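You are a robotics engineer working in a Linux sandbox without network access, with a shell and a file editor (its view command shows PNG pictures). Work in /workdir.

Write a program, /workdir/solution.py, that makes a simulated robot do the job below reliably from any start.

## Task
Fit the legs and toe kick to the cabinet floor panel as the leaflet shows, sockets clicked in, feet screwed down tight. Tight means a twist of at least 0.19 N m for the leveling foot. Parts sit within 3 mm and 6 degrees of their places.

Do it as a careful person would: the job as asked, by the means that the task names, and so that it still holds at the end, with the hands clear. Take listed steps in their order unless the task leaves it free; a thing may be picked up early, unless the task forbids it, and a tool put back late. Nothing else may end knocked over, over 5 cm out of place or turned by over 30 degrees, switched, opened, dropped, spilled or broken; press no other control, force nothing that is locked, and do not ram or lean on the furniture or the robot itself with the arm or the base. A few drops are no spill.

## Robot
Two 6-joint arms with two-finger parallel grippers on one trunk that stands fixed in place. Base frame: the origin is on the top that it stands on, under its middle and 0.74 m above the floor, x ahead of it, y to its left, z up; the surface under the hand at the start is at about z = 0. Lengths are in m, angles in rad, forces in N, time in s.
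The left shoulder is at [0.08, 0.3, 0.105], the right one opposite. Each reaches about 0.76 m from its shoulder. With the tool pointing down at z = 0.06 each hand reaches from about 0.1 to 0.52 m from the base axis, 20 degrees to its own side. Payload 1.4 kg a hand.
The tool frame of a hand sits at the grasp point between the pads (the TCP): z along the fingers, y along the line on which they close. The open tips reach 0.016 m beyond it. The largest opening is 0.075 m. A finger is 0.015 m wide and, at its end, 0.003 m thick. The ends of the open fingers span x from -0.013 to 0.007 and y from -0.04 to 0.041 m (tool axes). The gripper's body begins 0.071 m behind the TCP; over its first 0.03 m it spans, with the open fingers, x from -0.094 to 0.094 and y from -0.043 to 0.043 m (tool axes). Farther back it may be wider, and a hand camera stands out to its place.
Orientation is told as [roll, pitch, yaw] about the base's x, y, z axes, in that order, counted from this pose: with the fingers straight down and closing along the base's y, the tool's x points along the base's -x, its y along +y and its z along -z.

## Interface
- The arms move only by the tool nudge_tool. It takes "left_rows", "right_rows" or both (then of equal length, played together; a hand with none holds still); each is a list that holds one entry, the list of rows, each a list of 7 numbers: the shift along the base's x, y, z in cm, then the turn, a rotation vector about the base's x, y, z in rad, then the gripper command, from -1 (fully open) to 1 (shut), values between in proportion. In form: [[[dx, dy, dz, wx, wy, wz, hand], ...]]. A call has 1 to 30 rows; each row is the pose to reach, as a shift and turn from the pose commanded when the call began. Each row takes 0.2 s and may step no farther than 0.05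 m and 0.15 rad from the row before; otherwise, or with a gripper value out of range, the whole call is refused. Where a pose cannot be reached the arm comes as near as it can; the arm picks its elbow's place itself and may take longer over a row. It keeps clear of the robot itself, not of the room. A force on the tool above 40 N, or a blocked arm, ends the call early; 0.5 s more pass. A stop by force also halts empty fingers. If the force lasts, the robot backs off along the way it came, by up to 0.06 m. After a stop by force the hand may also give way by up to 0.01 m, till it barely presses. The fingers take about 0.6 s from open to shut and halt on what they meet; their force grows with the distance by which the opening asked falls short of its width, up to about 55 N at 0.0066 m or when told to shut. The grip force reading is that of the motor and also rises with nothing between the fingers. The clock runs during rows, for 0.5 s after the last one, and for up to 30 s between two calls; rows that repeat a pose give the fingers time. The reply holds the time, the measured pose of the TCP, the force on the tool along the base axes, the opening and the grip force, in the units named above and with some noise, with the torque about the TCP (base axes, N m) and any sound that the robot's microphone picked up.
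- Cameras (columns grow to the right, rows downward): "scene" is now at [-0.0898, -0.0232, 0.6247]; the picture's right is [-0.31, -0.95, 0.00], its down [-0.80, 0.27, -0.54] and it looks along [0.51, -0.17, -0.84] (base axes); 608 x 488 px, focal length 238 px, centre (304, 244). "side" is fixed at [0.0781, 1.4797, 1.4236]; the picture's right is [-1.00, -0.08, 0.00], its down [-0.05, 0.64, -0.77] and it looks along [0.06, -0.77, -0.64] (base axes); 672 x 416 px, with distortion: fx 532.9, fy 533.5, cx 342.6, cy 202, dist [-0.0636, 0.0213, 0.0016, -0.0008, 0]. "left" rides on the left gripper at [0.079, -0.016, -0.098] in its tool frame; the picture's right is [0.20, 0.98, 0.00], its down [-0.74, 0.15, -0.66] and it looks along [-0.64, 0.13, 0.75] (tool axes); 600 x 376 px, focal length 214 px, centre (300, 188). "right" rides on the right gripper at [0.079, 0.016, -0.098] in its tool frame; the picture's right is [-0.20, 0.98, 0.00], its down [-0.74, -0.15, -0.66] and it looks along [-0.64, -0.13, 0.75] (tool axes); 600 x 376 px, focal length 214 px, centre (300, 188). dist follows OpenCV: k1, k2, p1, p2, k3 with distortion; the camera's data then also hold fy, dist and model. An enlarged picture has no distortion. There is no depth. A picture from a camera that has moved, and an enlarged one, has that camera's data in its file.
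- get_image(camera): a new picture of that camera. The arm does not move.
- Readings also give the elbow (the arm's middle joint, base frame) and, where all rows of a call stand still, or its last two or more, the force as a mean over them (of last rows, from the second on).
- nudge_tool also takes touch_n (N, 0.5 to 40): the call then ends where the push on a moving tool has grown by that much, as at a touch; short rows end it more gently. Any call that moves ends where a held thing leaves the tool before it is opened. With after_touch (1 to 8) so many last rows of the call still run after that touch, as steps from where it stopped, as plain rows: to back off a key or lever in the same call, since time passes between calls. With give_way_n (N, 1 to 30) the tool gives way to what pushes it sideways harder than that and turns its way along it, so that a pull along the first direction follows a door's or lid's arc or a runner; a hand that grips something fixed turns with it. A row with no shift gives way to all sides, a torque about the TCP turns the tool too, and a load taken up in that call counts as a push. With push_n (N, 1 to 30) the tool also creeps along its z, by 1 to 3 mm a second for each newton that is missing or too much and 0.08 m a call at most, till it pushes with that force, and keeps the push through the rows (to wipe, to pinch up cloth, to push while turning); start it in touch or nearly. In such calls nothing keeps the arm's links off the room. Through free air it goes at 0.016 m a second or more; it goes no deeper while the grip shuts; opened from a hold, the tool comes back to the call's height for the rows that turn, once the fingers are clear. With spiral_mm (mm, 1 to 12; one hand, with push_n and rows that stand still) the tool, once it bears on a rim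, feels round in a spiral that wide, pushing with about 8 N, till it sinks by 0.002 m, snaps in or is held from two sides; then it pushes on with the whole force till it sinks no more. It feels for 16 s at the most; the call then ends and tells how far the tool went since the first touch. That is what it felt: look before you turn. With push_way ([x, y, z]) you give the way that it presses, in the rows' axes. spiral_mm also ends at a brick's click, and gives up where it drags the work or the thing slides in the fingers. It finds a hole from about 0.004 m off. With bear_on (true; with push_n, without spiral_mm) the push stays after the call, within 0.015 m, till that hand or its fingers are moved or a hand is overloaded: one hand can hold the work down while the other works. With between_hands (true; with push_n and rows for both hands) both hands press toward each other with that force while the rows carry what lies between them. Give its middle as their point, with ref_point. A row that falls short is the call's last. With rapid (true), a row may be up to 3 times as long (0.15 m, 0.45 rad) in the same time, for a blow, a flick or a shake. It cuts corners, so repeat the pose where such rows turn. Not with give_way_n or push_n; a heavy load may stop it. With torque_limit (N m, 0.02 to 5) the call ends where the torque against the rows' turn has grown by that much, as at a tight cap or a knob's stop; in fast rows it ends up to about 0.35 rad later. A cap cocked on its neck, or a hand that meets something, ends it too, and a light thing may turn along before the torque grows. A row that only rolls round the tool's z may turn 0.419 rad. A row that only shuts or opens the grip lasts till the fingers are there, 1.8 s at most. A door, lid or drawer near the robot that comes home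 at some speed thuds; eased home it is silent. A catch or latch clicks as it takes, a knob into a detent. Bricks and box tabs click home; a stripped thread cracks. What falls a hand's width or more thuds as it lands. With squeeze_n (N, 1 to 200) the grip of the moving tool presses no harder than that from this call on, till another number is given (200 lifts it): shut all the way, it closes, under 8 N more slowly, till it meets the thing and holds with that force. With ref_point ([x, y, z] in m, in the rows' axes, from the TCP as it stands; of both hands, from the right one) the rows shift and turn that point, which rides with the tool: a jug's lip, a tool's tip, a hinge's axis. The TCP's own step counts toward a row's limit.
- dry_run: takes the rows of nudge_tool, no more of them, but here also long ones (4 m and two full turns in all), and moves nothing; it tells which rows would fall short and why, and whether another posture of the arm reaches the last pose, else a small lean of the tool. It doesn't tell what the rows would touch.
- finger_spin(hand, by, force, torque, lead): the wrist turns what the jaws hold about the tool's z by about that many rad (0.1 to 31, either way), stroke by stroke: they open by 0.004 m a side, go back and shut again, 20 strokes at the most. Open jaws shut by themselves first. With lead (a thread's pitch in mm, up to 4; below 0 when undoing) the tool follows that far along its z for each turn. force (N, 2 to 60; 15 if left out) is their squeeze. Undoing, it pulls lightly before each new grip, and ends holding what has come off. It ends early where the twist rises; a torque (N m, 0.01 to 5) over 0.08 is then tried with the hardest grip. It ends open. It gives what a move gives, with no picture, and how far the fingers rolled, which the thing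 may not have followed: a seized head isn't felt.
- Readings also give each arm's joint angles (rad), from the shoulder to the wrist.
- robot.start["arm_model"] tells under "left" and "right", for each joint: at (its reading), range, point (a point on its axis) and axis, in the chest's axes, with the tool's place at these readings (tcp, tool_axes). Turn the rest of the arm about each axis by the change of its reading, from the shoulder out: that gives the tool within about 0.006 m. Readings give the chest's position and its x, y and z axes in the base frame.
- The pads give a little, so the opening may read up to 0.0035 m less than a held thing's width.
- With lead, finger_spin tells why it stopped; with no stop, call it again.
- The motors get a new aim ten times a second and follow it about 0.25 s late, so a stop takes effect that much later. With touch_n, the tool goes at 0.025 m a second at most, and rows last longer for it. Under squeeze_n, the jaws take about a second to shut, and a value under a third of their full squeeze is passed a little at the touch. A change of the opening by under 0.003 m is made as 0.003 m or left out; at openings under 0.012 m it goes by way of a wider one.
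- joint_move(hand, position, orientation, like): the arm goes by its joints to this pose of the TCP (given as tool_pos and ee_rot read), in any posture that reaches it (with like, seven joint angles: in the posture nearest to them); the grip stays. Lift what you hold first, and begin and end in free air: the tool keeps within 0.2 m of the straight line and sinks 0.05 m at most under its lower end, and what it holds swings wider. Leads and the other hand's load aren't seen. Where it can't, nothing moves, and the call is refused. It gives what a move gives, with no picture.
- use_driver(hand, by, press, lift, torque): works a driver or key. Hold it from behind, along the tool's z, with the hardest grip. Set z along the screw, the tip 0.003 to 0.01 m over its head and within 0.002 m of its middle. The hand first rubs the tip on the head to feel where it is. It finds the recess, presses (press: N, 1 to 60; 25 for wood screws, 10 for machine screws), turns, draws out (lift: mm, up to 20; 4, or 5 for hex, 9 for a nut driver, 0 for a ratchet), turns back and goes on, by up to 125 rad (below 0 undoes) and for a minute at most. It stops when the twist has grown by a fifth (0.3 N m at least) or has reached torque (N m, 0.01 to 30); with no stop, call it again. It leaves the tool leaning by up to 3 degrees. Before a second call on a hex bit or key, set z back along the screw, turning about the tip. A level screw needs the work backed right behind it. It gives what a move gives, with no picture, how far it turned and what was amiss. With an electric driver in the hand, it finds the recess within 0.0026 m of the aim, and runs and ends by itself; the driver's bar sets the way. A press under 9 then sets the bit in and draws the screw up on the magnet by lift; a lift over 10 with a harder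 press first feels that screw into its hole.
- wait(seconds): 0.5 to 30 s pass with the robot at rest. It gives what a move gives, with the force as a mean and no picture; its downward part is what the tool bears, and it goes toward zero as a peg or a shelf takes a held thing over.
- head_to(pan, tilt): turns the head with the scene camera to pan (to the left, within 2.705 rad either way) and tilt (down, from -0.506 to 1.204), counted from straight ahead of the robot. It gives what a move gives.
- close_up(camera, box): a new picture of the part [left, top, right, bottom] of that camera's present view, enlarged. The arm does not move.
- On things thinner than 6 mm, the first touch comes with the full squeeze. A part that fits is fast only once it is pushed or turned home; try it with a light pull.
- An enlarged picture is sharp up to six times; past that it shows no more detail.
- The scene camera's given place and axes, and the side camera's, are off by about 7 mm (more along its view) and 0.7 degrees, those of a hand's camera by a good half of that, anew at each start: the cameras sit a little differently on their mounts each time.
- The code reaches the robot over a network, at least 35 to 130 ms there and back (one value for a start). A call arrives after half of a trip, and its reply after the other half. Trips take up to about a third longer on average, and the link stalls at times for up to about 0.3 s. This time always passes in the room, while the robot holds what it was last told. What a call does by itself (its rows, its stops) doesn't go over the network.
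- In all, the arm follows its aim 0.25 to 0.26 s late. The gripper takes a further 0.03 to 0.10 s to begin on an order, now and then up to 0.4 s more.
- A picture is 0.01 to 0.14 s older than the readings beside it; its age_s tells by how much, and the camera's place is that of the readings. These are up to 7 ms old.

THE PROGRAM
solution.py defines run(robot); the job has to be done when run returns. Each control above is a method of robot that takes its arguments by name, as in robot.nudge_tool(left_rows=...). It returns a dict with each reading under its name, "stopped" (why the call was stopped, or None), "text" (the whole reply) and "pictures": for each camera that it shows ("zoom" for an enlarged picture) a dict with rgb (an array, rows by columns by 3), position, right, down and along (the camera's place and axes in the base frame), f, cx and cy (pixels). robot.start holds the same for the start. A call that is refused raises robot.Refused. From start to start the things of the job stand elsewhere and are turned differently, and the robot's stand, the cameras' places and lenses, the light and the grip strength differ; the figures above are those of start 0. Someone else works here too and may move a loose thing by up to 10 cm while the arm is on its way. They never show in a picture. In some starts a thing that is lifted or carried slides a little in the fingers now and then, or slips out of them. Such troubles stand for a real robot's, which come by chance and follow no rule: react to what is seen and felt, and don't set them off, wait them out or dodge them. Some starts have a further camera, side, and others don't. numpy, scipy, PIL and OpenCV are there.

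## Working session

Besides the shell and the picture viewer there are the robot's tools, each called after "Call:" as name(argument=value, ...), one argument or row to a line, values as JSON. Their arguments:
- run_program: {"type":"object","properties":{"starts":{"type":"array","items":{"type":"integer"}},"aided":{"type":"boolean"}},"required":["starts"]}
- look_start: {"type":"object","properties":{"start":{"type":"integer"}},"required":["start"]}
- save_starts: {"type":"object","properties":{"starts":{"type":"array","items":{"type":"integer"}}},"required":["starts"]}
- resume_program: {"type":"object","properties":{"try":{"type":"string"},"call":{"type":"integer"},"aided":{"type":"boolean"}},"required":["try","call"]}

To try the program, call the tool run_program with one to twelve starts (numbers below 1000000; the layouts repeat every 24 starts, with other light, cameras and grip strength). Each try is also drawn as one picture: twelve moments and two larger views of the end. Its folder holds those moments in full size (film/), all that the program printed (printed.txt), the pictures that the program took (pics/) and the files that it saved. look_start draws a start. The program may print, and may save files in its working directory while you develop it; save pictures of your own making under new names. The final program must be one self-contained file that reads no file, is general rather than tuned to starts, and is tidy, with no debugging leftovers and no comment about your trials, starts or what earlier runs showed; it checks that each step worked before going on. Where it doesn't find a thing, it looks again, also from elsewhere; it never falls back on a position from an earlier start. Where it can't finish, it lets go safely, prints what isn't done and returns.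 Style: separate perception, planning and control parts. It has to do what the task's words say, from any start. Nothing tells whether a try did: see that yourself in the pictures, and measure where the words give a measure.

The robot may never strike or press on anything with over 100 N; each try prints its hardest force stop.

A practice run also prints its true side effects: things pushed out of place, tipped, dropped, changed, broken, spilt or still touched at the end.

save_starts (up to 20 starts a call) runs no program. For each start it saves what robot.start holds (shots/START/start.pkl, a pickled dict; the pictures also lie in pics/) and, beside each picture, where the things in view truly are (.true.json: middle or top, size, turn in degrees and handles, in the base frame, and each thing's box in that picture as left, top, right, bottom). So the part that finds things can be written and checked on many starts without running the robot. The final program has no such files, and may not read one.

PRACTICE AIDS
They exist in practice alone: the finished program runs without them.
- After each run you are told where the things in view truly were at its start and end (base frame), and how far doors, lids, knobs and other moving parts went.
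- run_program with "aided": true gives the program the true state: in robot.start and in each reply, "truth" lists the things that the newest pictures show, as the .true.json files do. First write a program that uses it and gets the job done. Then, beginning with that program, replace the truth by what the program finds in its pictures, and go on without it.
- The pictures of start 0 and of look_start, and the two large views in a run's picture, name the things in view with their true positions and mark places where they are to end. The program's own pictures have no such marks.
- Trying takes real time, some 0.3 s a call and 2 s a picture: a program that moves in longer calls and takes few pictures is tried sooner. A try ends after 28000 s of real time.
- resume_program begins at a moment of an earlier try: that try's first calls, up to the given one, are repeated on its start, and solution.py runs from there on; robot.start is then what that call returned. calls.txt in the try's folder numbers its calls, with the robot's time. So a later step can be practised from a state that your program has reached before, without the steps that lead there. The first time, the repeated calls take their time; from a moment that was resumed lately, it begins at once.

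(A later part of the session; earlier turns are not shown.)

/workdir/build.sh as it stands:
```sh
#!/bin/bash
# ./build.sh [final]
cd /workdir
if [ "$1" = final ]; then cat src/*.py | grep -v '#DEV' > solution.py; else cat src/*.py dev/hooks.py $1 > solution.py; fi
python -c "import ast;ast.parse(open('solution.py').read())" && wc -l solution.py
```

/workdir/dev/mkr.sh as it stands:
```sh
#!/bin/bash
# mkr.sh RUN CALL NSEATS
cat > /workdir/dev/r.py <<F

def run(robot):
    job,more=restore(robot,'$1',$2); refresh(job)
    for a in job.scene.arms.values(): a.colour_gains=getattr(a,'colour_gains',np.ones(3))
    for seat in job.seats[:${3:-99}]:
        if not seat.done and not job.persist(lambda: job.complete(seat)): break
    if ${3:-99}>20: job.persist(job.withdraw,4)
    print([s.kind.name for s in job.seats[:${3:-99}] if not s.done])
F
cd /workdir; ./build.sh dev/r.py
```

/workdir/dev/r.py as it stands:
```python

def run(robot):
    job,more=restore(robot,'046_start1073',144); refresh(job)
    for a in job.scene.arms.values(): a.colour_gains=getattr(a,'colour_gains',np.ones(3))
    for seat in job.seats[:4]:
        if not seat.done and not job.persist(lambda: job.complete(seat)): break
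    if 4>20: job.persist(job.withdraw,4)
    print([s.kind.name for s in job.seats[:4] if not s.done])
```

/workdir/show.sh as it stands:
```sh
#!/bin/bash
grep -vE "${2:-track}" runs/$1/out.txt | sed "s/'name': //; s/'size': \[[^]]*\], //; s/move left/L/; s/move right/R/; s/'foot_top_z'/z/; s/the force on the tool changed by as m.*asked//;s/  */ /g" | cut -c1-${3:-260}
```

Call:
resume_program(
  try="runs/046_start1073",
  call=144,
  aided=true,
)

```text
start 1073: the program ran to its end; ended at 390 s after 69 calls; force stops 0; side effects: none; picture: runs/048_start1073/film.png
truly, at the start (base frame, m): leg post middle [0.21, -0.425, 0.057], turned -90.0 degrees; leg post middle [0.28, -0.425, 0.057], turned -90.0 degrees; leg post middle [0.35, -0.425, 0.057], turned -90.0 degrees; leg post middle [0.42, -0.425, 0.057], turned -90.0 degrees; kick board clip middle [0.395, 0.156, 0.015], turned -97.0 degrees; kick board clip middle [0.392, 0.267, 0.015], turned -59.0 degrees; toe kick board middle [0.358, 0.081, 0.042], turned 0.0 degrees; leg socket middle [0.103, 0.127, 0.019], turned -85.0 degrees; leveling foot middle [0.092, -0.483, 0.02], turned -65.0 degrees; leveling foot middle [0.205, -0.631, 0.02], turned -114.0 degrees; leveling foot middle [0.3, -0.506, 0.02], turned -72.0 degrees; leg socket middle [0.263, 0.275, 0.019], turned -44.0 degrees; leveling foot middle [0.334, -0.632, 0.02], turned -37.0 degrees; screw box middle [0.358, -0.891, 0.238], turned -86.0 degrees; screw box middle [0.359, -0.89, 0.298], turned -88.0 degrees; screw box middle [0.36, -1.021, 0.238], turned -86.0 degrees
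truly, at the end (base frame, m): leg post middle [0.21, -0.425, 0.057], turned -90.0 degrees; leg post middle [0.28, -0.425, 0.057], turned -90.0 degrees; leg post middle [0.35, -0.425, 0.057], turned -90.0 degrees; leg post middle [0.42, -0.425, 0.057], turned -90.0 degrees; kick board clip middle [0.395, 0.156, 0.015], turned -97.0 degrees; kick board clip middle [0.392, 0.267, 0.015], turned -59.0 degrees; toe kick board middle [0.358, 0.081, 0.042], turned 0.0 degrees; leg socket middle [0.356, -0.305, 0.027], turned 89.0 degrees; leveling foot middle [0.092, -0.483, 0.02], turned -65.0 degrees; leg socket middle [0.226, -0.306, 0.027], turned 91.0 degrees; leveling foot middle [0.205, -0.631, 0.02], turned -114.0 degrees; leg socket middle [0.224, -0.036, 0.027], turned -149.0 degrees; leveling foot middle [0.3, -0.506, 0.02], turned -72.0 degrees; leg socket middle [0.354, -0.035, 0.027], turned -30.0 degrees; cabinet floor panel middle [0.3, -0.17, 0.009], turned -90.0 degrees; cabinet base leaflet middle [0.6, -0.211, 0.133], turned -92.0 degrees
[]
```

```bash
cd /workdir; r=$(ls runs | tail -1); echo $r; ./show.sh $r "track|try" 210 | grep -E -A1 -B1 " true |FITTED" | sed "s/'size.*'yaw/yaw/"
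```

```text
048_start1073
[168 49s] L t 310.1 tool [219.7 -36.2 39.9] lead [-1 2 -2 -1 -9 -3] F [-1.4, -0.8, 24.3] T [0.03, -0.09, 0.0] w 0.0382 heard: snap
[168 49s] true {'leg socket', 'centre': [0.224, -0.035, 0.027], 'yaw': -149.0, 'tilt': 1, z: [0.008, 0.047]}
[169 58s] L t 315.6 tool [220.3 -38.6 41. ] lead [ -6 114 79 5 4 18] F [0.4, 0.5, 20.0] T [-0.24, -0.06, -0.26] w 0.0382 
[169 58s] true {'leg socket', 'centre': [0.225, -0.035, 0.027], 'yaw': -149.0, 'tilt': 0, z: [0.008, 0.046]}
[170 60s] L t 316.8 tool [220.8 -38.9 42.2] lead [ 0 92 63 6 9 21] F [-2.6, 4.6, 3.0] T [-0.03, -0.09, -0.18] w 0.0382 
--
[173 64s] L t 320.5 tool [219.1 -37.3 81.9] lead [ -4 16 125 -157 -4 7] F [1.9, -4.2, -1.2] T [-0.07, -0.05, -0.02] w 0.064 
[174 65s] FITTED leg socket [ 0.04 -0.58 -0.54 8.36 3.43 5.54]
[174 65s] checkpoint 174 []
--
[207 139s] R t 379.2 tool [ 218.3 -308.5 41.2] lead [ 0 8 4 6 21 -5] F [-0.5, 1.4, 24.9] T [-0.34, 0.03, -0.12] w 0.0382 heard: snap
[207 139s] true {'leg socket', 'centre': [0.226, -0.306, 0.027], 'yaw': 90.0, 'tilt': 1, z: [0.008, 0.047]}
[208 149s] R t 384.6 tool [ 218.8 -308.5 41.4] lead [ 2 31 56 -151 -284 2] F [3.3, 3.3, 20.0] T [-0.21, 0.4, -0.23] w 0.0382 
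[208 149s] true {'leg socket', 'centre': [0.226, -0.306, 0.027], 'yaw': 91.0, 'tilt': 0, z: [0.008, 0.046]}
[209 151s] R t 385.9 tool [ 218.6 -309.5 42.9] lead [ 0 15 51 -125 -231 3] F [0.7, 0.3, 3.7] T [-0.28, 0.35, -0.18] w 0.0382 
--
[212 155s] R t 389.6 tool [ 217.6 -310.3 88.6] lead [ 5 82 130 -214 -2 12] F [0.8, -0.3, -2.1] T [0.02, -0.06, 0.01] w 0.064 
[213 155s] FITTED leg socket [-0.06 -0.01 -0.23 -3.21 0.88 9.21]
```

```bash
cd /workdir; cd dev; cat > t6.py <<'E'
import glob,re
for f in sorted(glob.glob('/workdir/runs/0[34][679]_*/out.txt')):
    n=0; cal=None; last={}
    for l in open(f):
        if 'CARRY' in l or 'DRAG' in l: break
        if 'calibrated' in l: cal=n; n=0
        if '] missing' in l: n+=1
        if 'FOUND' in l: last[l.split()[3] if 'leg' not in l else l.split()[4]]=n+1
    print(f.split('/')[-2][9:],cal,n,{k[:4]:v for k,v in last.items() if v>7 and k!='floor'},end=' | ')
E
python t6.py; echo; cd ..; grep -E "toe kick|SETB" runs/046_start1055/out.txt | grep -v missing | head -40 | sed 's/  */ /g' | cut -c1-150
```

```text
24 11 10 {'leaf': 10, 'post': 8, 'toe': 10} | 25 6 6 {} | 26 2 11 {'leve': 11} | 27 7 14 {'leaf': 12} | 30 6 8 {'kick': 8} | 32 2 8 {'sock': 8} | 33 1 7 {} | 35 7 4 {} | 37 1 14 {} | 39 8 5 {} | 40 3 5 {} | 46 6 9 {'leve': 9} | 51 6 10 {'post': 8, 'leve': 10, 'leaf': 8} | 52 6 7 {} | 53 1 14 {'leaf': 14} | 54 6 8 {'leaf': 8} | 55 1 7 {} | 58 1 7 {} | 60 6 8 {'leve': 8} | 61 1 11 {'leaf': 8, 'leve': 11} | 62 2 7 {} | 65 1 15 {'leve': 8, 'leaf': 15} | 66 1 12 {'leve': 12} | 67 1 12 {'leve': 12} | 48 6 8 {'leve': 8} | 49 1 8 {'leve': 8} | 50 1 9 {'leaf': 9} | 56 1 11 {'leve': 8, 'leaf': 11} | 59 1 14 {'sock': 13, 'post': 14, 'leve': 8} | 68 1 12 {'leve': 8, 'leaf': 12} | 69 1 10 {'leve': 10} | 71 1 9 {'kick': 8, 'leve': 9}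 | 75 11 56 {} | 76 1 7 {} | 89 1 11 {'leve': 11} | 91 1 11 {'leaf': 11} | 1011 6 8 {'leve': 8} | 1040 8 7 {} | 1043 1 8 {'sock': 8} | 1050 1 16 {'leve': 8, 'leaf': 16} | 1055 1 17 {'leve': 9, 'toe': 17} | 1073 1 7 {} | 1081 6 13 {'leve': 13} | 1083 6 7 {} | 1091 1 10 {'post': 10} | 1099 1 7 {} | 23 1 11 {'leve': 11} | 75 6 7 {} | 
[22 40s] try toe kick board q 0.74 n 260 s 2.4 d 0.44 [361 81 3] None err [-4. 0.4 -1.2] yaw 0.3 tilt 0/0.2
[22 41s] try toe kick board q 0.75 n 260 s 2.6 d 0.44 [361 81 3] None err [-3.8 0.4 -1.1] yaw 0.3 tilt 0/0.3
[22 41s] try toe kick board q 0.74 n 260 s 2.4 d 0.44 [361 81 3] None err [-4. 0.5 -1.2] yaw 0.2 tilt 0/0.2
[22 41s] try toe kick board q 0.75 n 260 s 2.8 d 0.44 [361 81 3] None err [-3.8 0.4 -1.1] yaw 0.3 tilt 0/0.3
[22 41s] try toe kick board q 0.74 n 260 s 2.8 d 0.44 [361 81 3] None err [-3.9 0.5 -1.2] yaw 0.3 tilt 0/0.2
[22 41s] try toe kick board q 0.75 n 260 s 3.0 d 0.44 [361 81 3] None err [-3.8 0.3 -1.1] yaw 0.3 tilt 0/0.3
[24 49s] try toe kick board q 0.74 n 260 s 1.8 d 0.39 [362 80 3] None err [-3.5 -0.3 -0.7] yaw 0.1 tilt 0/0.3
[24 49s] try toe kick board q 0.74 n 260 s 1.9 d 0.39 [361 80 3] None err [-3.6 -0.3 -0.8] yaw 0.1 tilt 0/0.3
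[24 49s] try toe kick board q 0.42 n 260 s 10.2 d 0.64 [716 21 4] None err [351. -59.4 0.4] yaw 10.4 tilt 0/1.2
[24 49s] try toe kick board q 0.74 n 260 s 2.2 d 0.39 [362 80 3] None err [-3.5 -0.3 -0.8] yaw 0.1 tilt 0/0.3
[24 49s] try toe kick board q 0.74 n 260 s 2.5 d 0.39 [361 80 3] None err [-3.6 -0.3 -0.7] yaw 0.1 tilt 0/0.3
[24 49s] try toe kick board None
[26 60s] try toe kick board q 0.82 n 260 s 1.8 d 0.37 [363 80 3] None err [-1.8 -0.4 -0.6] yaw -0.6 tilt 0/0.3
[26 61s] try toe kick board q 0.82 n 260 s 1.6 d 0.37 [363 80 3] None err [-1.6 -0.3 -0.6] yaw -0.5 tilt 0/0.3
[26 61s] try toe kick board q 0.62 n 260 s 0.3 d 0.47 [332 212 4] None err [-32.8 132.1 -0.4] yaw -0.6 tilt 0/0.1
[26 61s] try toe kick board q 0.63 n 260 s 0.9 d 0.47 [334 213 3] None err [-31.1 133.2 -0.9] yaw -0.4 tilt 0/0.2
[26 62s] try toe kick board q 0.82 n 260 s 1.7 d 0.37 [363 80 3] None err [-1.6 -0.3 -0.6] yaw -0.5 tilt 0/0.3
[26 62s] try toe kick board q 0.62 n 260 s 0.3 d 0.47 [332 212 4] None err [-32.6 132.2 -0.4] yaw -0.6 tilt 0/0.1
[32 96s] try toe kick board None
[32 96s] try toe kick board None
[32 96s] try toe kick board q 0.43 n 260 s 4.9 d 0.59 [ 702 -523 4] None err [ 336.9 -603. -0.4] yaw -30.3 tilt 0/0.2
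[32 96s] try toe kick board q 0.78 n 35 s 9.4 d 0.55 [ 514 -629 4] None err [ 148.5 -708.9 0.1] yaw -61.6 tilt 0/0.1
[32 96s] try toe kick board q 0.78 n 35 s 14.0 d 0.55 [ 513 -629 4] None err [ 148.3 -708.9 0.1] yaw -61.6 tilt 0/0.1
[32 97s] try toe kick board q 0.50 n 196 s 3.4 d 0.47 [ 645 -310 2] None err [ 280.4 -389.9 -2.1] yaw 90.0 tilt 0/0.5
[34 114s] try toe kick board q 0.48 n 260 s 0.2 d 0.54 [ 733 -482 4] None err [ 368.4 -561.6 0.3] yaw -15.5 tilt 0/0.1
[34 114s] try toe kick board q 0.46 n 246 s 0.8 d 0.52 [ 739 -323 5] None err [ 374.2 -403.1 0.6] yaw 1.6 tilt 0/0.1
[34 114s] try toe kick board q 0.48 n 260 s 0.5 d 0.54 [ 733 -481 4] None err [ 367.9 -561.5 0.4] yaw -15.5 tilt 0/0.1
[34 114s] try toe kick board q 0.54 n 260 s 0.5 d 0.50 [ 710 -311 4] None err [ 344.6 -391.6 -0.2] yaw 1.6 tilt 0/0.2
[34 115s] try toe kick board q 0.53 n 260 s 7.8 d 0.50 [ 706 -312 4] None err [ 341.3 -391.7 0.2] yaw 1.6 tilt 0/0.3
[34 115s] try toe kick board q 0.49 n 260 s 1.2 d 0.50 [ 692 -470 4] None err [ 326.7 -549.9 0.4] yaw -15.6 tilt 0/0.2
[39 133s] try toe kick board None
[39 133s] try toe kick board None
[39 134s] try toe kick board q 0.53 n 260 s 11.0 d 0.30 [227 504 8] None err [-138. 423.9 3.7] yaw 0.4 tilt 0/0.4
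[39 135s] try toe kick board q 0.59 n 260 s 9.3 d 0.30 [149 503 7] None err [-215.6 423.7 3.2] yaw 0.5 tilt 0/0.5
[39 135s] try toe kick board q 0.47 n 260 s 7.0 d 0.47 [561 441 2] None err [196.6 359.8 -2.2] yaw 0.3 tilt 0/1.1
[39 136s] try toe kick board q 0.48 n 260 s 8.1 d 0.48 [570 440 2] None err [204.6 359.6 -1.5] yaw 0.3 tilt 0/1.2
[42 145s] try toe kick board None
[45 154s] try toe kick board q 0.58 n 260 s 3.0 d 0.77 [ -1 761 5] None err [-366.1 681.1 0.6] yaw -60.8 tilt 0/0.6
[45 154s] try toe kick board q 0.58 n 71 s 19.4 d 0.67 [647 649 4] None err [282.2 569.4 -0.2] yaw 58.7 tilt 0/0.1
[45 154s] try toe kick board q 0.58 n 260 s 3.3 d 0.76 [ 4 754 4] None err [-361.7 673.3 0.3] yaw -60.8 tilt 0/0.5
```

```bash
cd /workdir; ls; cat build.sh; wc -l src/*.py; ls runs | tail -5
```

```text
build.sh
dev
mont.py
pics
runs
shots
show.sh
solution.py
src
src_bak_0
src_bak_1
src_bak_2
src_bak_3
src_bak_4
start0
tab.py
#!/bin/bash
# ./build.sh [final]
cd /workdir
if [ "$1" = final ]; then cat src/*.py | grep -v '#DEV' > solution.py; else cat src/*.py dev/hooks.py $1 > solution.py; fi
python -c "import ast;ast.parse(open('solution.py').read())" && wc -l solution.py
   225 src/10_geometry.py
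   166 src/20_parts.py
    79 src/30_kinematics.py
   273 src/40_vision.py
   201 src/50_filter.py
   323 src/55_scene.py
   176 src/60_planning.py
   211 src/65_grips.py
   169 src/70_control.py
   177 src/75_joints.py
   409 src/80_job.py
  2409 total
046_start1099
046_start23
046_start75
047_start1073
048_start1073
```

```bash
cd /workdir; cat src/10_geometry.py src/20_parts.py src/30_kinematics.py
```

```text
"""Fit sockets, clips, posts, toe kick and feet to a cabinet floor panel, in the leaflet's order.

Perception fits edge models of the parts to the hand cameras' pictures and feeds one Kalman filter
that holds the parts' poses and each arm's calibration.  Planning picks grips, hand-overs and paths.
Control moves the arms and makes each joint by sight and feel.
"""
import contextlib
import functools
import itertools
import re

import cv2
import numpy as np
from scipy.sparse.csgraph import dijkstra
from scipy.spatial import ConvexHull
from scipy.spatial.transform import Rotation

MM = 0.001
DEG = np.pi / 180
X, Y, Z = np.eye(3)
TOOL_DOWN = np.diag([-1.0, 1.0, -1.0])
HANDS = ("left", "right")
MAX_OPENING = 0.075


class Setback(Exception):
    """A step did not work this time and may be tried again."""


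class DeadEnd(Setback):
    """There is no plan, or the grip that the part is held with leads nowhere."""


class Stopped(Setback):
    """The robot ended a move early."""


# ======================================================================================
# Geometry
# ======================================================================================

def rot(vector):
    vector = np.asarray(vector, float)
    return Rotation.from_rotvec(vector.reshape(-1, 3)).as_matrix().reshape(vector.shape + (3,))


def rotvec(matrix):
    return Rotation.from_matrix(matrix.reshape(-1, 3, 3)).as_rotvec().reshape(matrix.shape[:-1])


def pose(rotation=np.eye(3), position=(0, 0, 0)):
    """A 4 x 4 transform, or a stack of them."""
    rotation, position = np.asarray(rotation, float), np.asarray(position, float)
    out = np.zeros(np.broadcast_shapes(rotation.shape[:-2], position.shape[:-1]) + (4, 4))
    out[..., :3, :3], out[..., :3, 3], out[..., 3, 3] = rotation, position, 1
    return out


def shift(x=0.0, y=0.0, z=0.0):
    return pose(position=(x, y, z))


def raised(frames, height):
    return pose(position=np.multiply.outer(height, Z)) @ frames


def spin(angle):
    return pose(rot(np.multiply.outer(angle, Z)))


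def inverse(frame):
    back = np.swapaxes(frame[..., :3, :3], -1, -2)
    return pose(back, -(back @ frame[..., :3, 3:])[..., 0])


def apply(frame, points):
    return np.asarray(points, float) @ np.swapaxes(frame[..., :3, :3], -1, -2) + frame[..., None, :3, 3]


def nudged(frame, step):
    """The frame shifted by step[:3] and turned about its own origin by step[3:], in its parent's axes."""
    return pose(rot(step[..., 3:]) @ frame[:3, :3], frame[:3, 3] + step[..., :3])


def difference(to, start):
    """The step for which nudged(start, step) is the frame 'to'."""
    turn = rotvec(to[..., :3, :3] @ np.swapaxes(start[..., :3, :3], -1, -2))
    return np.concatenate([to[..., :3, 3] - start[..., :3, 3], turn], axis=-1)


def length(vectors):
    return np.linalg.norm(vectors, axis=-1)


def wrapped(angle, period=2 * np.pi):
    return (angle + period / 2) % period - period / 2


def heading(frame):
    return np.arctan2(frame[1, 0], frame[0, 0])


def lean(frame):
    return np.arccos(np.clip(frame[2, 2], -1, 1))


def nearest_rotation(matrix):
    u, _, vt = np.linalg.svd(matrix)
    return u @ vt


def variances(*sigmas):
    return np.diag(np.hstack(sigmas) ** 2)


def ring(radius, z, count=32, centre=(0, 0)):
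    angle = np.arange(count) * 2 * np.pi / count
    return np.c_[centre[0] + radius * np.cos(angle), centre[1] + radius * np.sin(angle), np.full(count, z)]


def circle_edge(radius, z, count=32, centre=(0, 0)):
    """Edge samples, each a point and its tangent."""
    unit = ring(1.0, 0.0, count)
    return np.c_[ring(radius, z, count, centre), np.cross(Z, unit)]


def line_edge(start, end, spacing=4 * MM):
    start, run = np.asarray(start, float), np.subtract(end, start)
    count = max(2, int(round(length(run) / spacing)))
    along = (np.arange(count) + 0.5) / count
    return np.c_[start + along[:, None] * run, np.tile(run / length(run), (count, 1))]


def loop_edge(corners, spacing=4 * MM):
    return np.vstack([line_edge(corners[i - 1], corners[i], spacing) for i in range(len(corners))])


def rectangle(x0, x1, y0, y1, z):
    return np.array([(x0, y0, z), (x1, y0, z), (x1, y1, z), (x0, y1, z)])


class Solid:
    """A convex body, for telling what hides what."""

    def __init__(self, corners):
        self.corners = np.asarray(corners, float)
        self.planes = np.unique(np.round(ConvexHull(self.corners).equations, 6), axis=0)

    def hides(self, eye, points, margin):
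        """Which of the sight lines from the eye to the points pass through the body, grown by the margin."""
        normals = self.planes[:, :3]
        outside = normals @ eye + self.planes[:, 3] - margin
        rate = (points - eye) @ normals.T
        crossing = -outside / np.where(np.abs(rate) < 1e-12, 1e-12, rate)
        enter = np.where(rate < 0, crossing, 0).max(axis=1)
        leave = np.where(rate >= 0, crossing, 1).min(axis=1)
        return np.maximum(enter, 0) < np.minimum(leave, 1)

    def distance(self, points):
        return (points @ self.planes[:, :3].T + self.planes[:, 3]).max(axis=-1)


class Cylinder(Solid):
    def __init__(self, radius, low, high):
        super().__init__(np.vstack([ring(radius, low, 24), ring(radius, high, 24)]))
        self.radius, self.low, self.high = radius, low, high

    def distance(self, points):
        side = np.hypot(points[..., 0], points[..., 1]) - self.radius
        end = np.maximum(self.low - points[..., 2], points[..., 2] - self.high)
        return np.hypot(np.maximum(side, 0), np.maximum(end, 0)) + np.minimum(np.maximum(side, end), 0)

    def outline(self, eye):
        """The two straight edges of the side, as seen from the eye."""
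        spread = np.arccos(min(1.0, self.radius / max(np.hypot(eye[0], eye[1]), 1e-6)))
        angles = np.arctan2(eye[1], eye[0]) + np.array([-spread, spread])
        feet = self.radius * np.c_[np.cos(angles), np.sin(angles)]
        return np.vstack([line_edge((*foot, self.low), (*foot, self.high), 3 * MM) for foot in feet])

    def skin(self):
        heights = np.linspace(self.low, self.high, 2 + int((self.high - self.low) / 0.02))
        return np.vstack([ring(self.radius, z, 10) for z in heights])


class Box(Solid):
    def __init__(self, x0, x1, y0, y1, z0, z1):
        super().__init__(np.vstack([rectangle(x0, x1, y0, y1, z0), rectangle(x0, x1, y0, y1, z1)]))
        self.low, self.high = np.array([x0, y0, z0]), np.array([x1, y1, z1])

    def distance(self, points):
        beyond = np.maximum(self.low - points, points - self.high)
        return length(np.maximum(beyond, 0)) + np.minimum(beyond.max(axis=-1), 0)

    def edges(self, spacing=4 * MM):
        uprights = [line_edge(a, b, spacing) for a, b in zip(self.corners[:4], self.corners[4:])]
        return np.vstack([loop_edge(self.corners[:4], spacing), loop_edge(self.corners[4:], spacing)] + uprights)

    def skin(self):
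        return np.vstack([self.corners, self.edges(0.015)[:, :3]])


class Shape:
    """A part's solids and the edges that show in a picture, in the part's own frame."""

    def __init__(self, solids, edges=(), outlined=()):
        self.solids, self.edges, self.outlined = solids, np.vstack([np.zeros((0, 6)), *edges]), outlined
        self.corners = np.vstack([self.edges[:, :3]] + [solid.corners for solid in solids])
        self.middle = (self.corners.min(axis=0) + self.corners.max(axis=0)) / 2
        self.radius = length(self.corners - self.middle).max()

    def hides(self, eye, points, margin):
        hidden = np.zeros(len(points), bool)
        for solid in self.solids:
            hidden |= solid.hides(eye, points, margin)
        return hidden

    def edges_from(self, eye):
        edges = np.vstack([self.edges] + [cylinder.outline(eye) for cylinder in self.outlined])
        return edges[~self.hides(eye, edges[:, :3], -0.1 * MM)]

    def distance(self, points):
        return np.min([solid.distance(points) for solid in self.solids], axis=0)

    def skin(self):
        return np.vstack([solid.skin() for solid in self.solids])


# ======================================================================================
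# The parts, the fixtures and the gripper.  A part's origin is the middle of its underside.
# ======================================================================================

PANEL_TOP = 0.018
HOLES = [(0.055, 0.135), (0.055, -0.135), (-0.075, 0.135), (-0.075, -0.135)]  # kick side first
SOCKET_SPIGOT, SOCKET_FLANGE_TOP, SOCKET_HEIGHT = 0.010, 0.014, 0.038
BARREL = SOCKET_HEIGHT - SOCKET_FLANGE_TOP
FLANGE_TOP = PANEL_TOP + SOCKET_FLANGE_TOP - SOCKET_SPIGOT  # of a fitted socket, over the table
CLIP_SLOT, CLIP_FLOOR, CLIP_HEIGHT = 0.0438, 0.003, 0.030
POST_SPIGOT, POST_SHOULDER, POST_HEIGHT = 0.025, 0.082, 0.106
FOOT_HUB, FOOT_HEIGHT = 0.028, 0.040
THREAD_LENGTH, THREAD_PITCH = 0.009, 0.003
BOARD_LENGTH, BOARD_THICKNESS, BOARD_HEIGHT = 0.380, 0.012, 0.076
FIXTURE_FLOOR = 0.004
BOARD_PLAY = 15 * DEG  # how far the board can tip in its stands
SHEET_RISE = np.array([0.149, 0.0, 0.262])
FINGER_TIP = 0.019
PAD = np.array([-0.003, 0.0, 0.006])


def turned_shape(steps, rims, extra_edges=(), extra_solids=()):
    """A stack of cylinders (radius, low, high) with visible rims (radius, height)."""
    cylinders = [Cylinder(*step) for step in steps]
    edges = [circle_edge(radius, z, int(12 + 1200 * radius)) for radius, z in rims]
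    return Shape(cylinders + list(extra_solids), edges + list(extra_edges), cylinders)


def socket_shapes():
    steps = [(0.0165, 0, SOCKET_SPIGOT), (0.027, SOCKET_SPIGOT, SOCKET_FLANGE_TOP),
             (0.020, SOCKET_FLANGE_TOP, SOCKET_HEIGHT)]
    rims = [(0.0163, 0), (0.027, 0.0098), (0.027, 0.0138), (0.0201, 0.0138), (0.0201, SOCKET_HEIGHT)]
    bore = loop_edge(ring(0.0143, SOCKET_HEIGHT, 6), 2.5 * MM)
    return turned_shape(steps, rims, [bore]), turned_shape(steps, rims)


def clip_shapes():
    steps, rims = [(0.0245, 0, 0.022)], [(0.0245, 0), (0.0245, 0.022), (0.0206, 0.022)]
    near, far, wall, half = 0.0335, 0.053, 0.003, 0.016
    solids = [Box(0.02, near, -0.008, 0.008, 0, 0.022), Box(near, far, -half, half, 0, CLIP_FLOOR),
              Box(near, near + wall, -half, half, 0, 0.029), Box(far - wall, far, -half, half, 0, 0.029)]
    edges = [line_edge((x, -half, z), (x, half, z), 3 * MM)
             for x, z in [(near, CLIP_HEIGHT), (far, CLIP_HEIGHT), (far, 0), (far - wall, CLIP_FLOOR)]]
    for side in (-1, 1):
        edges += [line_edge((x, side * half, CLIP_FLOOR), (x, side * half, 0.026))
                  for x in (near, near + wall, far - wall, far)]
        edges += [line_edge((near, side * half, 0), (far, side * half, 0)),
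                  line_edge((0.025, side * 0.008, 0.022), (near, side * 0.008, 0.022))]
    return turned_shape(steps, rims, edges, solids), turned_shape(steps, rims)


def post_shapes():
    steps = [(0.018, POST_SPIGOT, POST_SHOULDER - MM), (0.0057, POST_SHOULDER, POST_HEIGHT - MM)]
    rims = [(0.018, 0.0252), (0.018, POST_SHOULDER - MM), (0.017, POST_SHOULDER), (0.0049, POST_HEIGHT)]
    corners = ring(0.0139, 0.0, 6)
    spigot = [loop_edge(corners, 2.5 * MM)] + [line_edge(c, c + 0.02 * Z, 3 * MM) for c in corners]
    whole = turned_shape(steps, rims, spigot, [Cylinder(0.0119, 0, POST_SPIGOT)])
    return whole, turned_shape(steps, rims)


def foot_shapes():
    shape = turned_shape([(0.018, 0, FOOT_HUB), (0.027, FOOT_HUB, FOOT_HEIGHT - 1.5 * MM)],
                         [(0.0178, 0), (0.027, FOOT_HUB), (0.0261, FOOT_HEIGHT)])
    return shape, shape


def board_shapes():
    box = Box(-BOARD_THICKNESS / 2, BOARD_THICKNESS / 2, -BOARD_LENGTH / 2, BOARD_LENGTH / 2, 0, BOARD_HEIGHT)
    shape = Shape([box], [box.edges()])
    return shape, shape


def panel_shapes():
    box = Box(-0.12, 0.12, -0.19, 0.19, 0, PANEL_TOP)
    label = loop_edge(rectangle(0.0992, 0.119, -0.1, 0.1, PANEL_TOP))
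    holes = [circle_edge(0.0173, PANEL_TOP, 36, hole) for hole in HOLES]
    return Shape([box], [loop_edge(box.corners[4:]), label] + holes), Shape([box], [label])


def leaflet_shapes():
    """The leaflet's stand; its origin is the middle of the sheet's lower edge and it leans toward +x."""
    sheet = 0.002 * Z + np.outer([-0.21, 0.21, 0.21, -0.21], Y) + np.outer([0, 0, 1, 1], SHEET_RISE)
    shape = Shape([Solid(np.vstack([sheet, rectangle(0.002, 0.19, -0.21, 0.21, 0)]))], [loop_edge(sheet, 6 * MM)])
    return shape, shape


class Kind:
    """What is known of a sort of part.

    The probe is the share of its shape that looks the same however the part is turned; the period is the turn
    after which all of it does.  It is gripped across this width and at this height; rise is how far the hand
    keeps above it, or it above its seat, to be clear.  It is pushed home with one of the forces after the other.
    """

    def __init__(self, name, shapes, count, period, width=None, grip_height=None, rise=0.045, forces=(12, 20)):
        self.name, self.count, self.period = name, count, period
        self.shape, self.probe = shapes
        self.width, self.grip_height, self.rise, self.forces = width, grip_height, rise, forces


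SOCKET = Kind("leg socket", socket_shapes(), 4, np.pi / 3, 0.040, 0.032, forces=(28, 33, 37))
CLIP = Kind("kick board clip", clip_shapes(), 2, 2 * np.pi, 0.049, 0.017)
POST = Kind("leg post", post_shapes(), 4, np.pi / 3, 0.036, 0.066, rise=0.065)
FOOT = Kind("leveling foot", foot_shapes(), 4, 10 * DEG, 0.054, 0.034, rise=0.038, forces=(7, 12))
BOARD = Kind("toe kick board", board_shapes(), 1, np.pi, BOARD_THICKNESS, 0.055, forces=(8, 12))
PANEL = Kind("floor panel", panel_shapes(), 1, 2 * np.pi)
LEAFLET = Kind("leaflet", leaflet_shapes(), 1, 2 * np.pi)
KINDS = (PANEL, BOARD, LEAFLET, SOCKET, CLIP, POST, FOOT)

STANDS = {POST: Shape([Cylinder(0.044, -FIXTURE_FLOOR, 0.016)]),
          BOARD: Shape([Box(-0.027, 0.027, y - 0.03, y + 0.03, -FIXTURE_FLOOR, 0.02) for y in (-0.12, 0.12)])}
MAST = Shape([Cylinder(0.055, 0, 0.1), Cylinder(0.04, 0.1, 0.6)])
ARM_BASE = Shape([Cylinder(0.055, -0.1, 0.15), Box(-0.044, 0.044, -0.107, 0.107, -0.1, 0.03)])
TABLE = Shape([Box(-1, 1, -1, 1, -0.1, 0)])
SURROUNDINGS = Shape([Box(-1, 1, -1, -0.74, 0, 1), Box(-1, 1, 0.74, 1, 0, 1), Box(-1, -0.2, -1, 1, 0, 1)])
UNSEEN = Shape([Box(-1, 1, -1, 1, -1, 0.12)])

BOARD_END = Box(-BOARD_THICKNESS / 2, BOARD_THICKNESS / 2, BOARD_LENGTH / 2 - 0.04, BOARD_LENGTH / 2, 0, BOARD_HEIGHT)

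FINGER_TINT = np.array([1.1, 1.0, 0.88])  # their grey in the workshop's warm light
FINGER_SECTIONS = [(FINGER_TIP, -0.004, 0.003), (-0.008, -0.029, 0.007), (-0.033, -0.05, 0.017),
                   (-0.05, -0.071, 0.024), (-0.071, -0.089, 0.024)]  # height, back edge, thickness
FINGER_OUTLINE = np.array([(-28.6, 0.7, -9.4), (-5.7, -0.1, 15.1), (5.0, 1.9, 18.8), (5.1, 7.6, -12.3),
                           (5.5, 22.1, -47.6)]) * MM


def finger_shape(side):
    """The finger on the tool's +y or -y side, with the origin on its pad."""
    cuts = [rectangle(back, 0.006, 0, side * thickness, z) for z, back, thickness in FINGER_SECTIONS]
    return Shape([Solid(np.vstack(pair)) for pair in zip(cuts, cuts[1:])])


def finger_edges(opening, eye):
    """The outlines of both fingers as the hand's camera sees them, in the tool's axes about the eye."""
    edges = []
    for side in (-1, 1):
        outline = FINGER_OUTLINE * (1, side, 1) + side * opening / 2 * Y - eye
        outline = outline if side * outline[0, 1] > 4 * MM else outline[2:]
        edges += [line_edge(a, b, 2 * MM) for a, b in zip(outline, outline[1:])]
    return Shape([], edges)


def finger_patches(opening):
    """Points in the tool's frame on the faces of both fingers that the hand's camera sees."""
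    heights = np.linspace(-0.02, -0.045, 8)
    front = [(0.0055, 0.003 - share * (0.3 * z + 0.004), z) for z in heights for share in (0, 0.5, 1)]
    inner = [(x, 0, z) for z in heights for x in (0, -0.007, -0.014)]
    return np.vstack([np.multiply(front + inner, (1, side, 1)) + side * opening / 2 * Y for side in (-1, 1)])


def hand_spheres(opening):
    """Centres in the tool's frame and radii of spheres that fill the fingers, the gripper's body and the camera."""
    finger = [(0.016, 0.0025, (-0.003, 0.004)), (0.006, 0.003, (-0.011, 0.003)), (-0.004, 0.004, (-0.02, -0.009, 0.002)),
              (-0.017, 0.006, (-0.029, -0.015, 0.0)), (-0.033, 0.0095, (-0.04, -0.022, -0.004)),
              (-0.052, 0.013, (-0.056, -0.034, -0.007)), (-0.065, 0.011, (-0.08,))]
    spheres = [(x, side * (opening / 2 + 0.9 * r), z, r) for z, r, xs in finger for x in xs for side in (-1, 1)]
    spheres += [(x, y, -0.087, 0.023) for x in (-0.073, -0.044, -0.015) for y in (-0.027, 0, 0.027)]
    spheres += [(-0.044, 0, z, 0.036) for z in (-0.12, -0.15, -0.18)]
    spheres += [(x, y, z, 0.021) for x, z in ((0.083, -0.105), (0.055, -0.125), (0.02, -0.135)) for y in (-0.014, 0.014)]
    return np.array(spheres)


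FINGERS = {side: finger_shape(side) for side in (-1, 1)}
PALM = Shape([Box(-0.094, 0.007, -0.05, 0.05, -0.11, -0.062)])


# ======================================================================================
# Kinematics
# ======================================================================================

class Chain:
    """The six joints of one arm: a turning base, three parallel hinges, a wrist swing and a roll."""

    JOINTS = [0, 1, 3, 4, 5, 6]
    LEVEL = np.array([0, 0, np.pi / 2, 0, np.pi / 2, 0])
    MASSES = np.array([1.3, 0.9, 0.3, 0.35, 0.7])

    def __init__(self, model, chest):
        self.limits = np.array(model["range"])[self.JOINTS]
        self.start = self.zero = np.array(model["at"])[self.JOINTS]
        self.points = np.array(model["point"])[self.JOINTS] + chest
        self.axes = np.array(model["axis"])[self.JOINTS]
        self.axes /= length(self.axes)[:, None]
        self.tool = pose(nearest_rotation(np.transpose(model["tool_axes"])), np.add(model["tcp"], chest))
        tool, axes, points = self.frames(self.LEVEL)
        self.zero, self.points, self.axes = self.LEVEL, points, np.round(axes)
        self.tool = pose(np.round(tool[:3, :3]), tool[:3, 3])
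        self.base = points[0, :2]
        self.wrist = np.array([points[4, 0], self.base[1], points[5, 2]])

    def frames(self, angles):
        """The tool's pose and each joint's axis and place, for one posture or a stack of them."""
        angles = np.asarray(angles, float)
        turn, place = np.eye(3), np.zeros(angles.shape[:-1] + (3,))
        axes, points = [], []
        for i, (axis, point) in enumerate(zip(self.axes, self.points)):
            axes.append(np.broadcast_to(turn @ axis, place.shape))
            points.append(turn @ point + place)
            cross = np.cross(np.eye(3), axis)
            angle = (angles[..., i] - self.zero[i])[..., None, None]
            turn = turn @ (np.eye(3) + np.sin(angle) * cross + (1 - np.cos(angle)) * (cross @ cross))
            place = points[-1] - turn @ point
        return pose(turn, place) @ self.tool, np.stack(axes, axis=-2), np.stack(points, axis=-2)

    def forward(self, angles):
        return self.frames(angles)[0]

    def weight_torques(self, angles):
        tool, axes, points = self.frames(angles)
        centres = [(points[..., 1, :] + points[..., 2, :]) / 2, (points[..., 2, :] + points[..., 3, :]) / 2,
                   points[..., 3, :], points[..., 4, :], tool[..., :3, 3] - 0.11 * tool[..., :3, 2]]
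        torques = np.zeros(np.shape(angles))
        for link, (centre, mass) in enumerate(zip(centres, self.MASSES), start=1):
            levers = centre[..., None, :] - points[..., :link + 1, :]
            torques[..., :link + 1] += (np.cross(levers, -9.8 * mass * Z) * axes[..., :link + 1, :]).sum(axis=-1)
        return torques

    def backward(self, tool):
        """Joint angles for tool poses, elbow up; an elbow angle of zero where the arm is too short."""
        hand = tool @ inverse(self.tool)
        wrist = hand[..., :3, :3] @ self.wrist + hand[..., :3, 3]
        out = wrist[..., :2] - self.base
        bearing = np.arctan2(out[..., 1], out[..., 0])
        local = spin(-bearing)[..., :3, :3] @ hand[..., :3, :3]
        pitch = np.arctan2(-local[..., 2, 0], local[..., 0, 0])
        swing = np.arcsin(np.clip(local[..., 1, 0], -1, 1))
        roll = np.arctan2(-local[..., 1, 2], local[..., 1, 1])
        plane = self.points[:, 0] - self.base[0] + 1j * self.points[:, 2]
        upper, fore = plane[2] - plane[1], plane[3] - plane[2]
        span = length(out) + 1j * wrist[..., 2] - (self.wrist[0] - self.points[3, 0]) * np.exp(-1j * pitch) - plane[1]
        bend = np.arccos(np.clip((abs(span) ** 2 - abs(upper) ** 2 - abs(fore) ** 2) / (2 * abs(upper * fore)), -1, 1))
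        shoulder = np.angle(upper * (abs(upper) + abs(fore) * np.exp(-1j * bend)) / span)
        elbow = bend - np.angle(upper / fore)
        turns = [bearing * self.axes[0, 2], shoulder, elbow, wrapped(pitch - shoulder - elbow),
                 swing * self.axes[4, 2], roll * self.axes[5, 0]]
        angles = np.stack(turns, axis=-1) + self.zero
        angles[..., 2] *= bend > 0
        return angles

    def slack(self, angles):
        """How far the posture is from the nearest joint stop or from a stretched elbow."""
        room = np.minimum(angles - self.limits[:, 0], self.limits[:, 1] - angles).min(axis=-1)
        return np.minimum(room, angles[..., 2] - 0.55)
```

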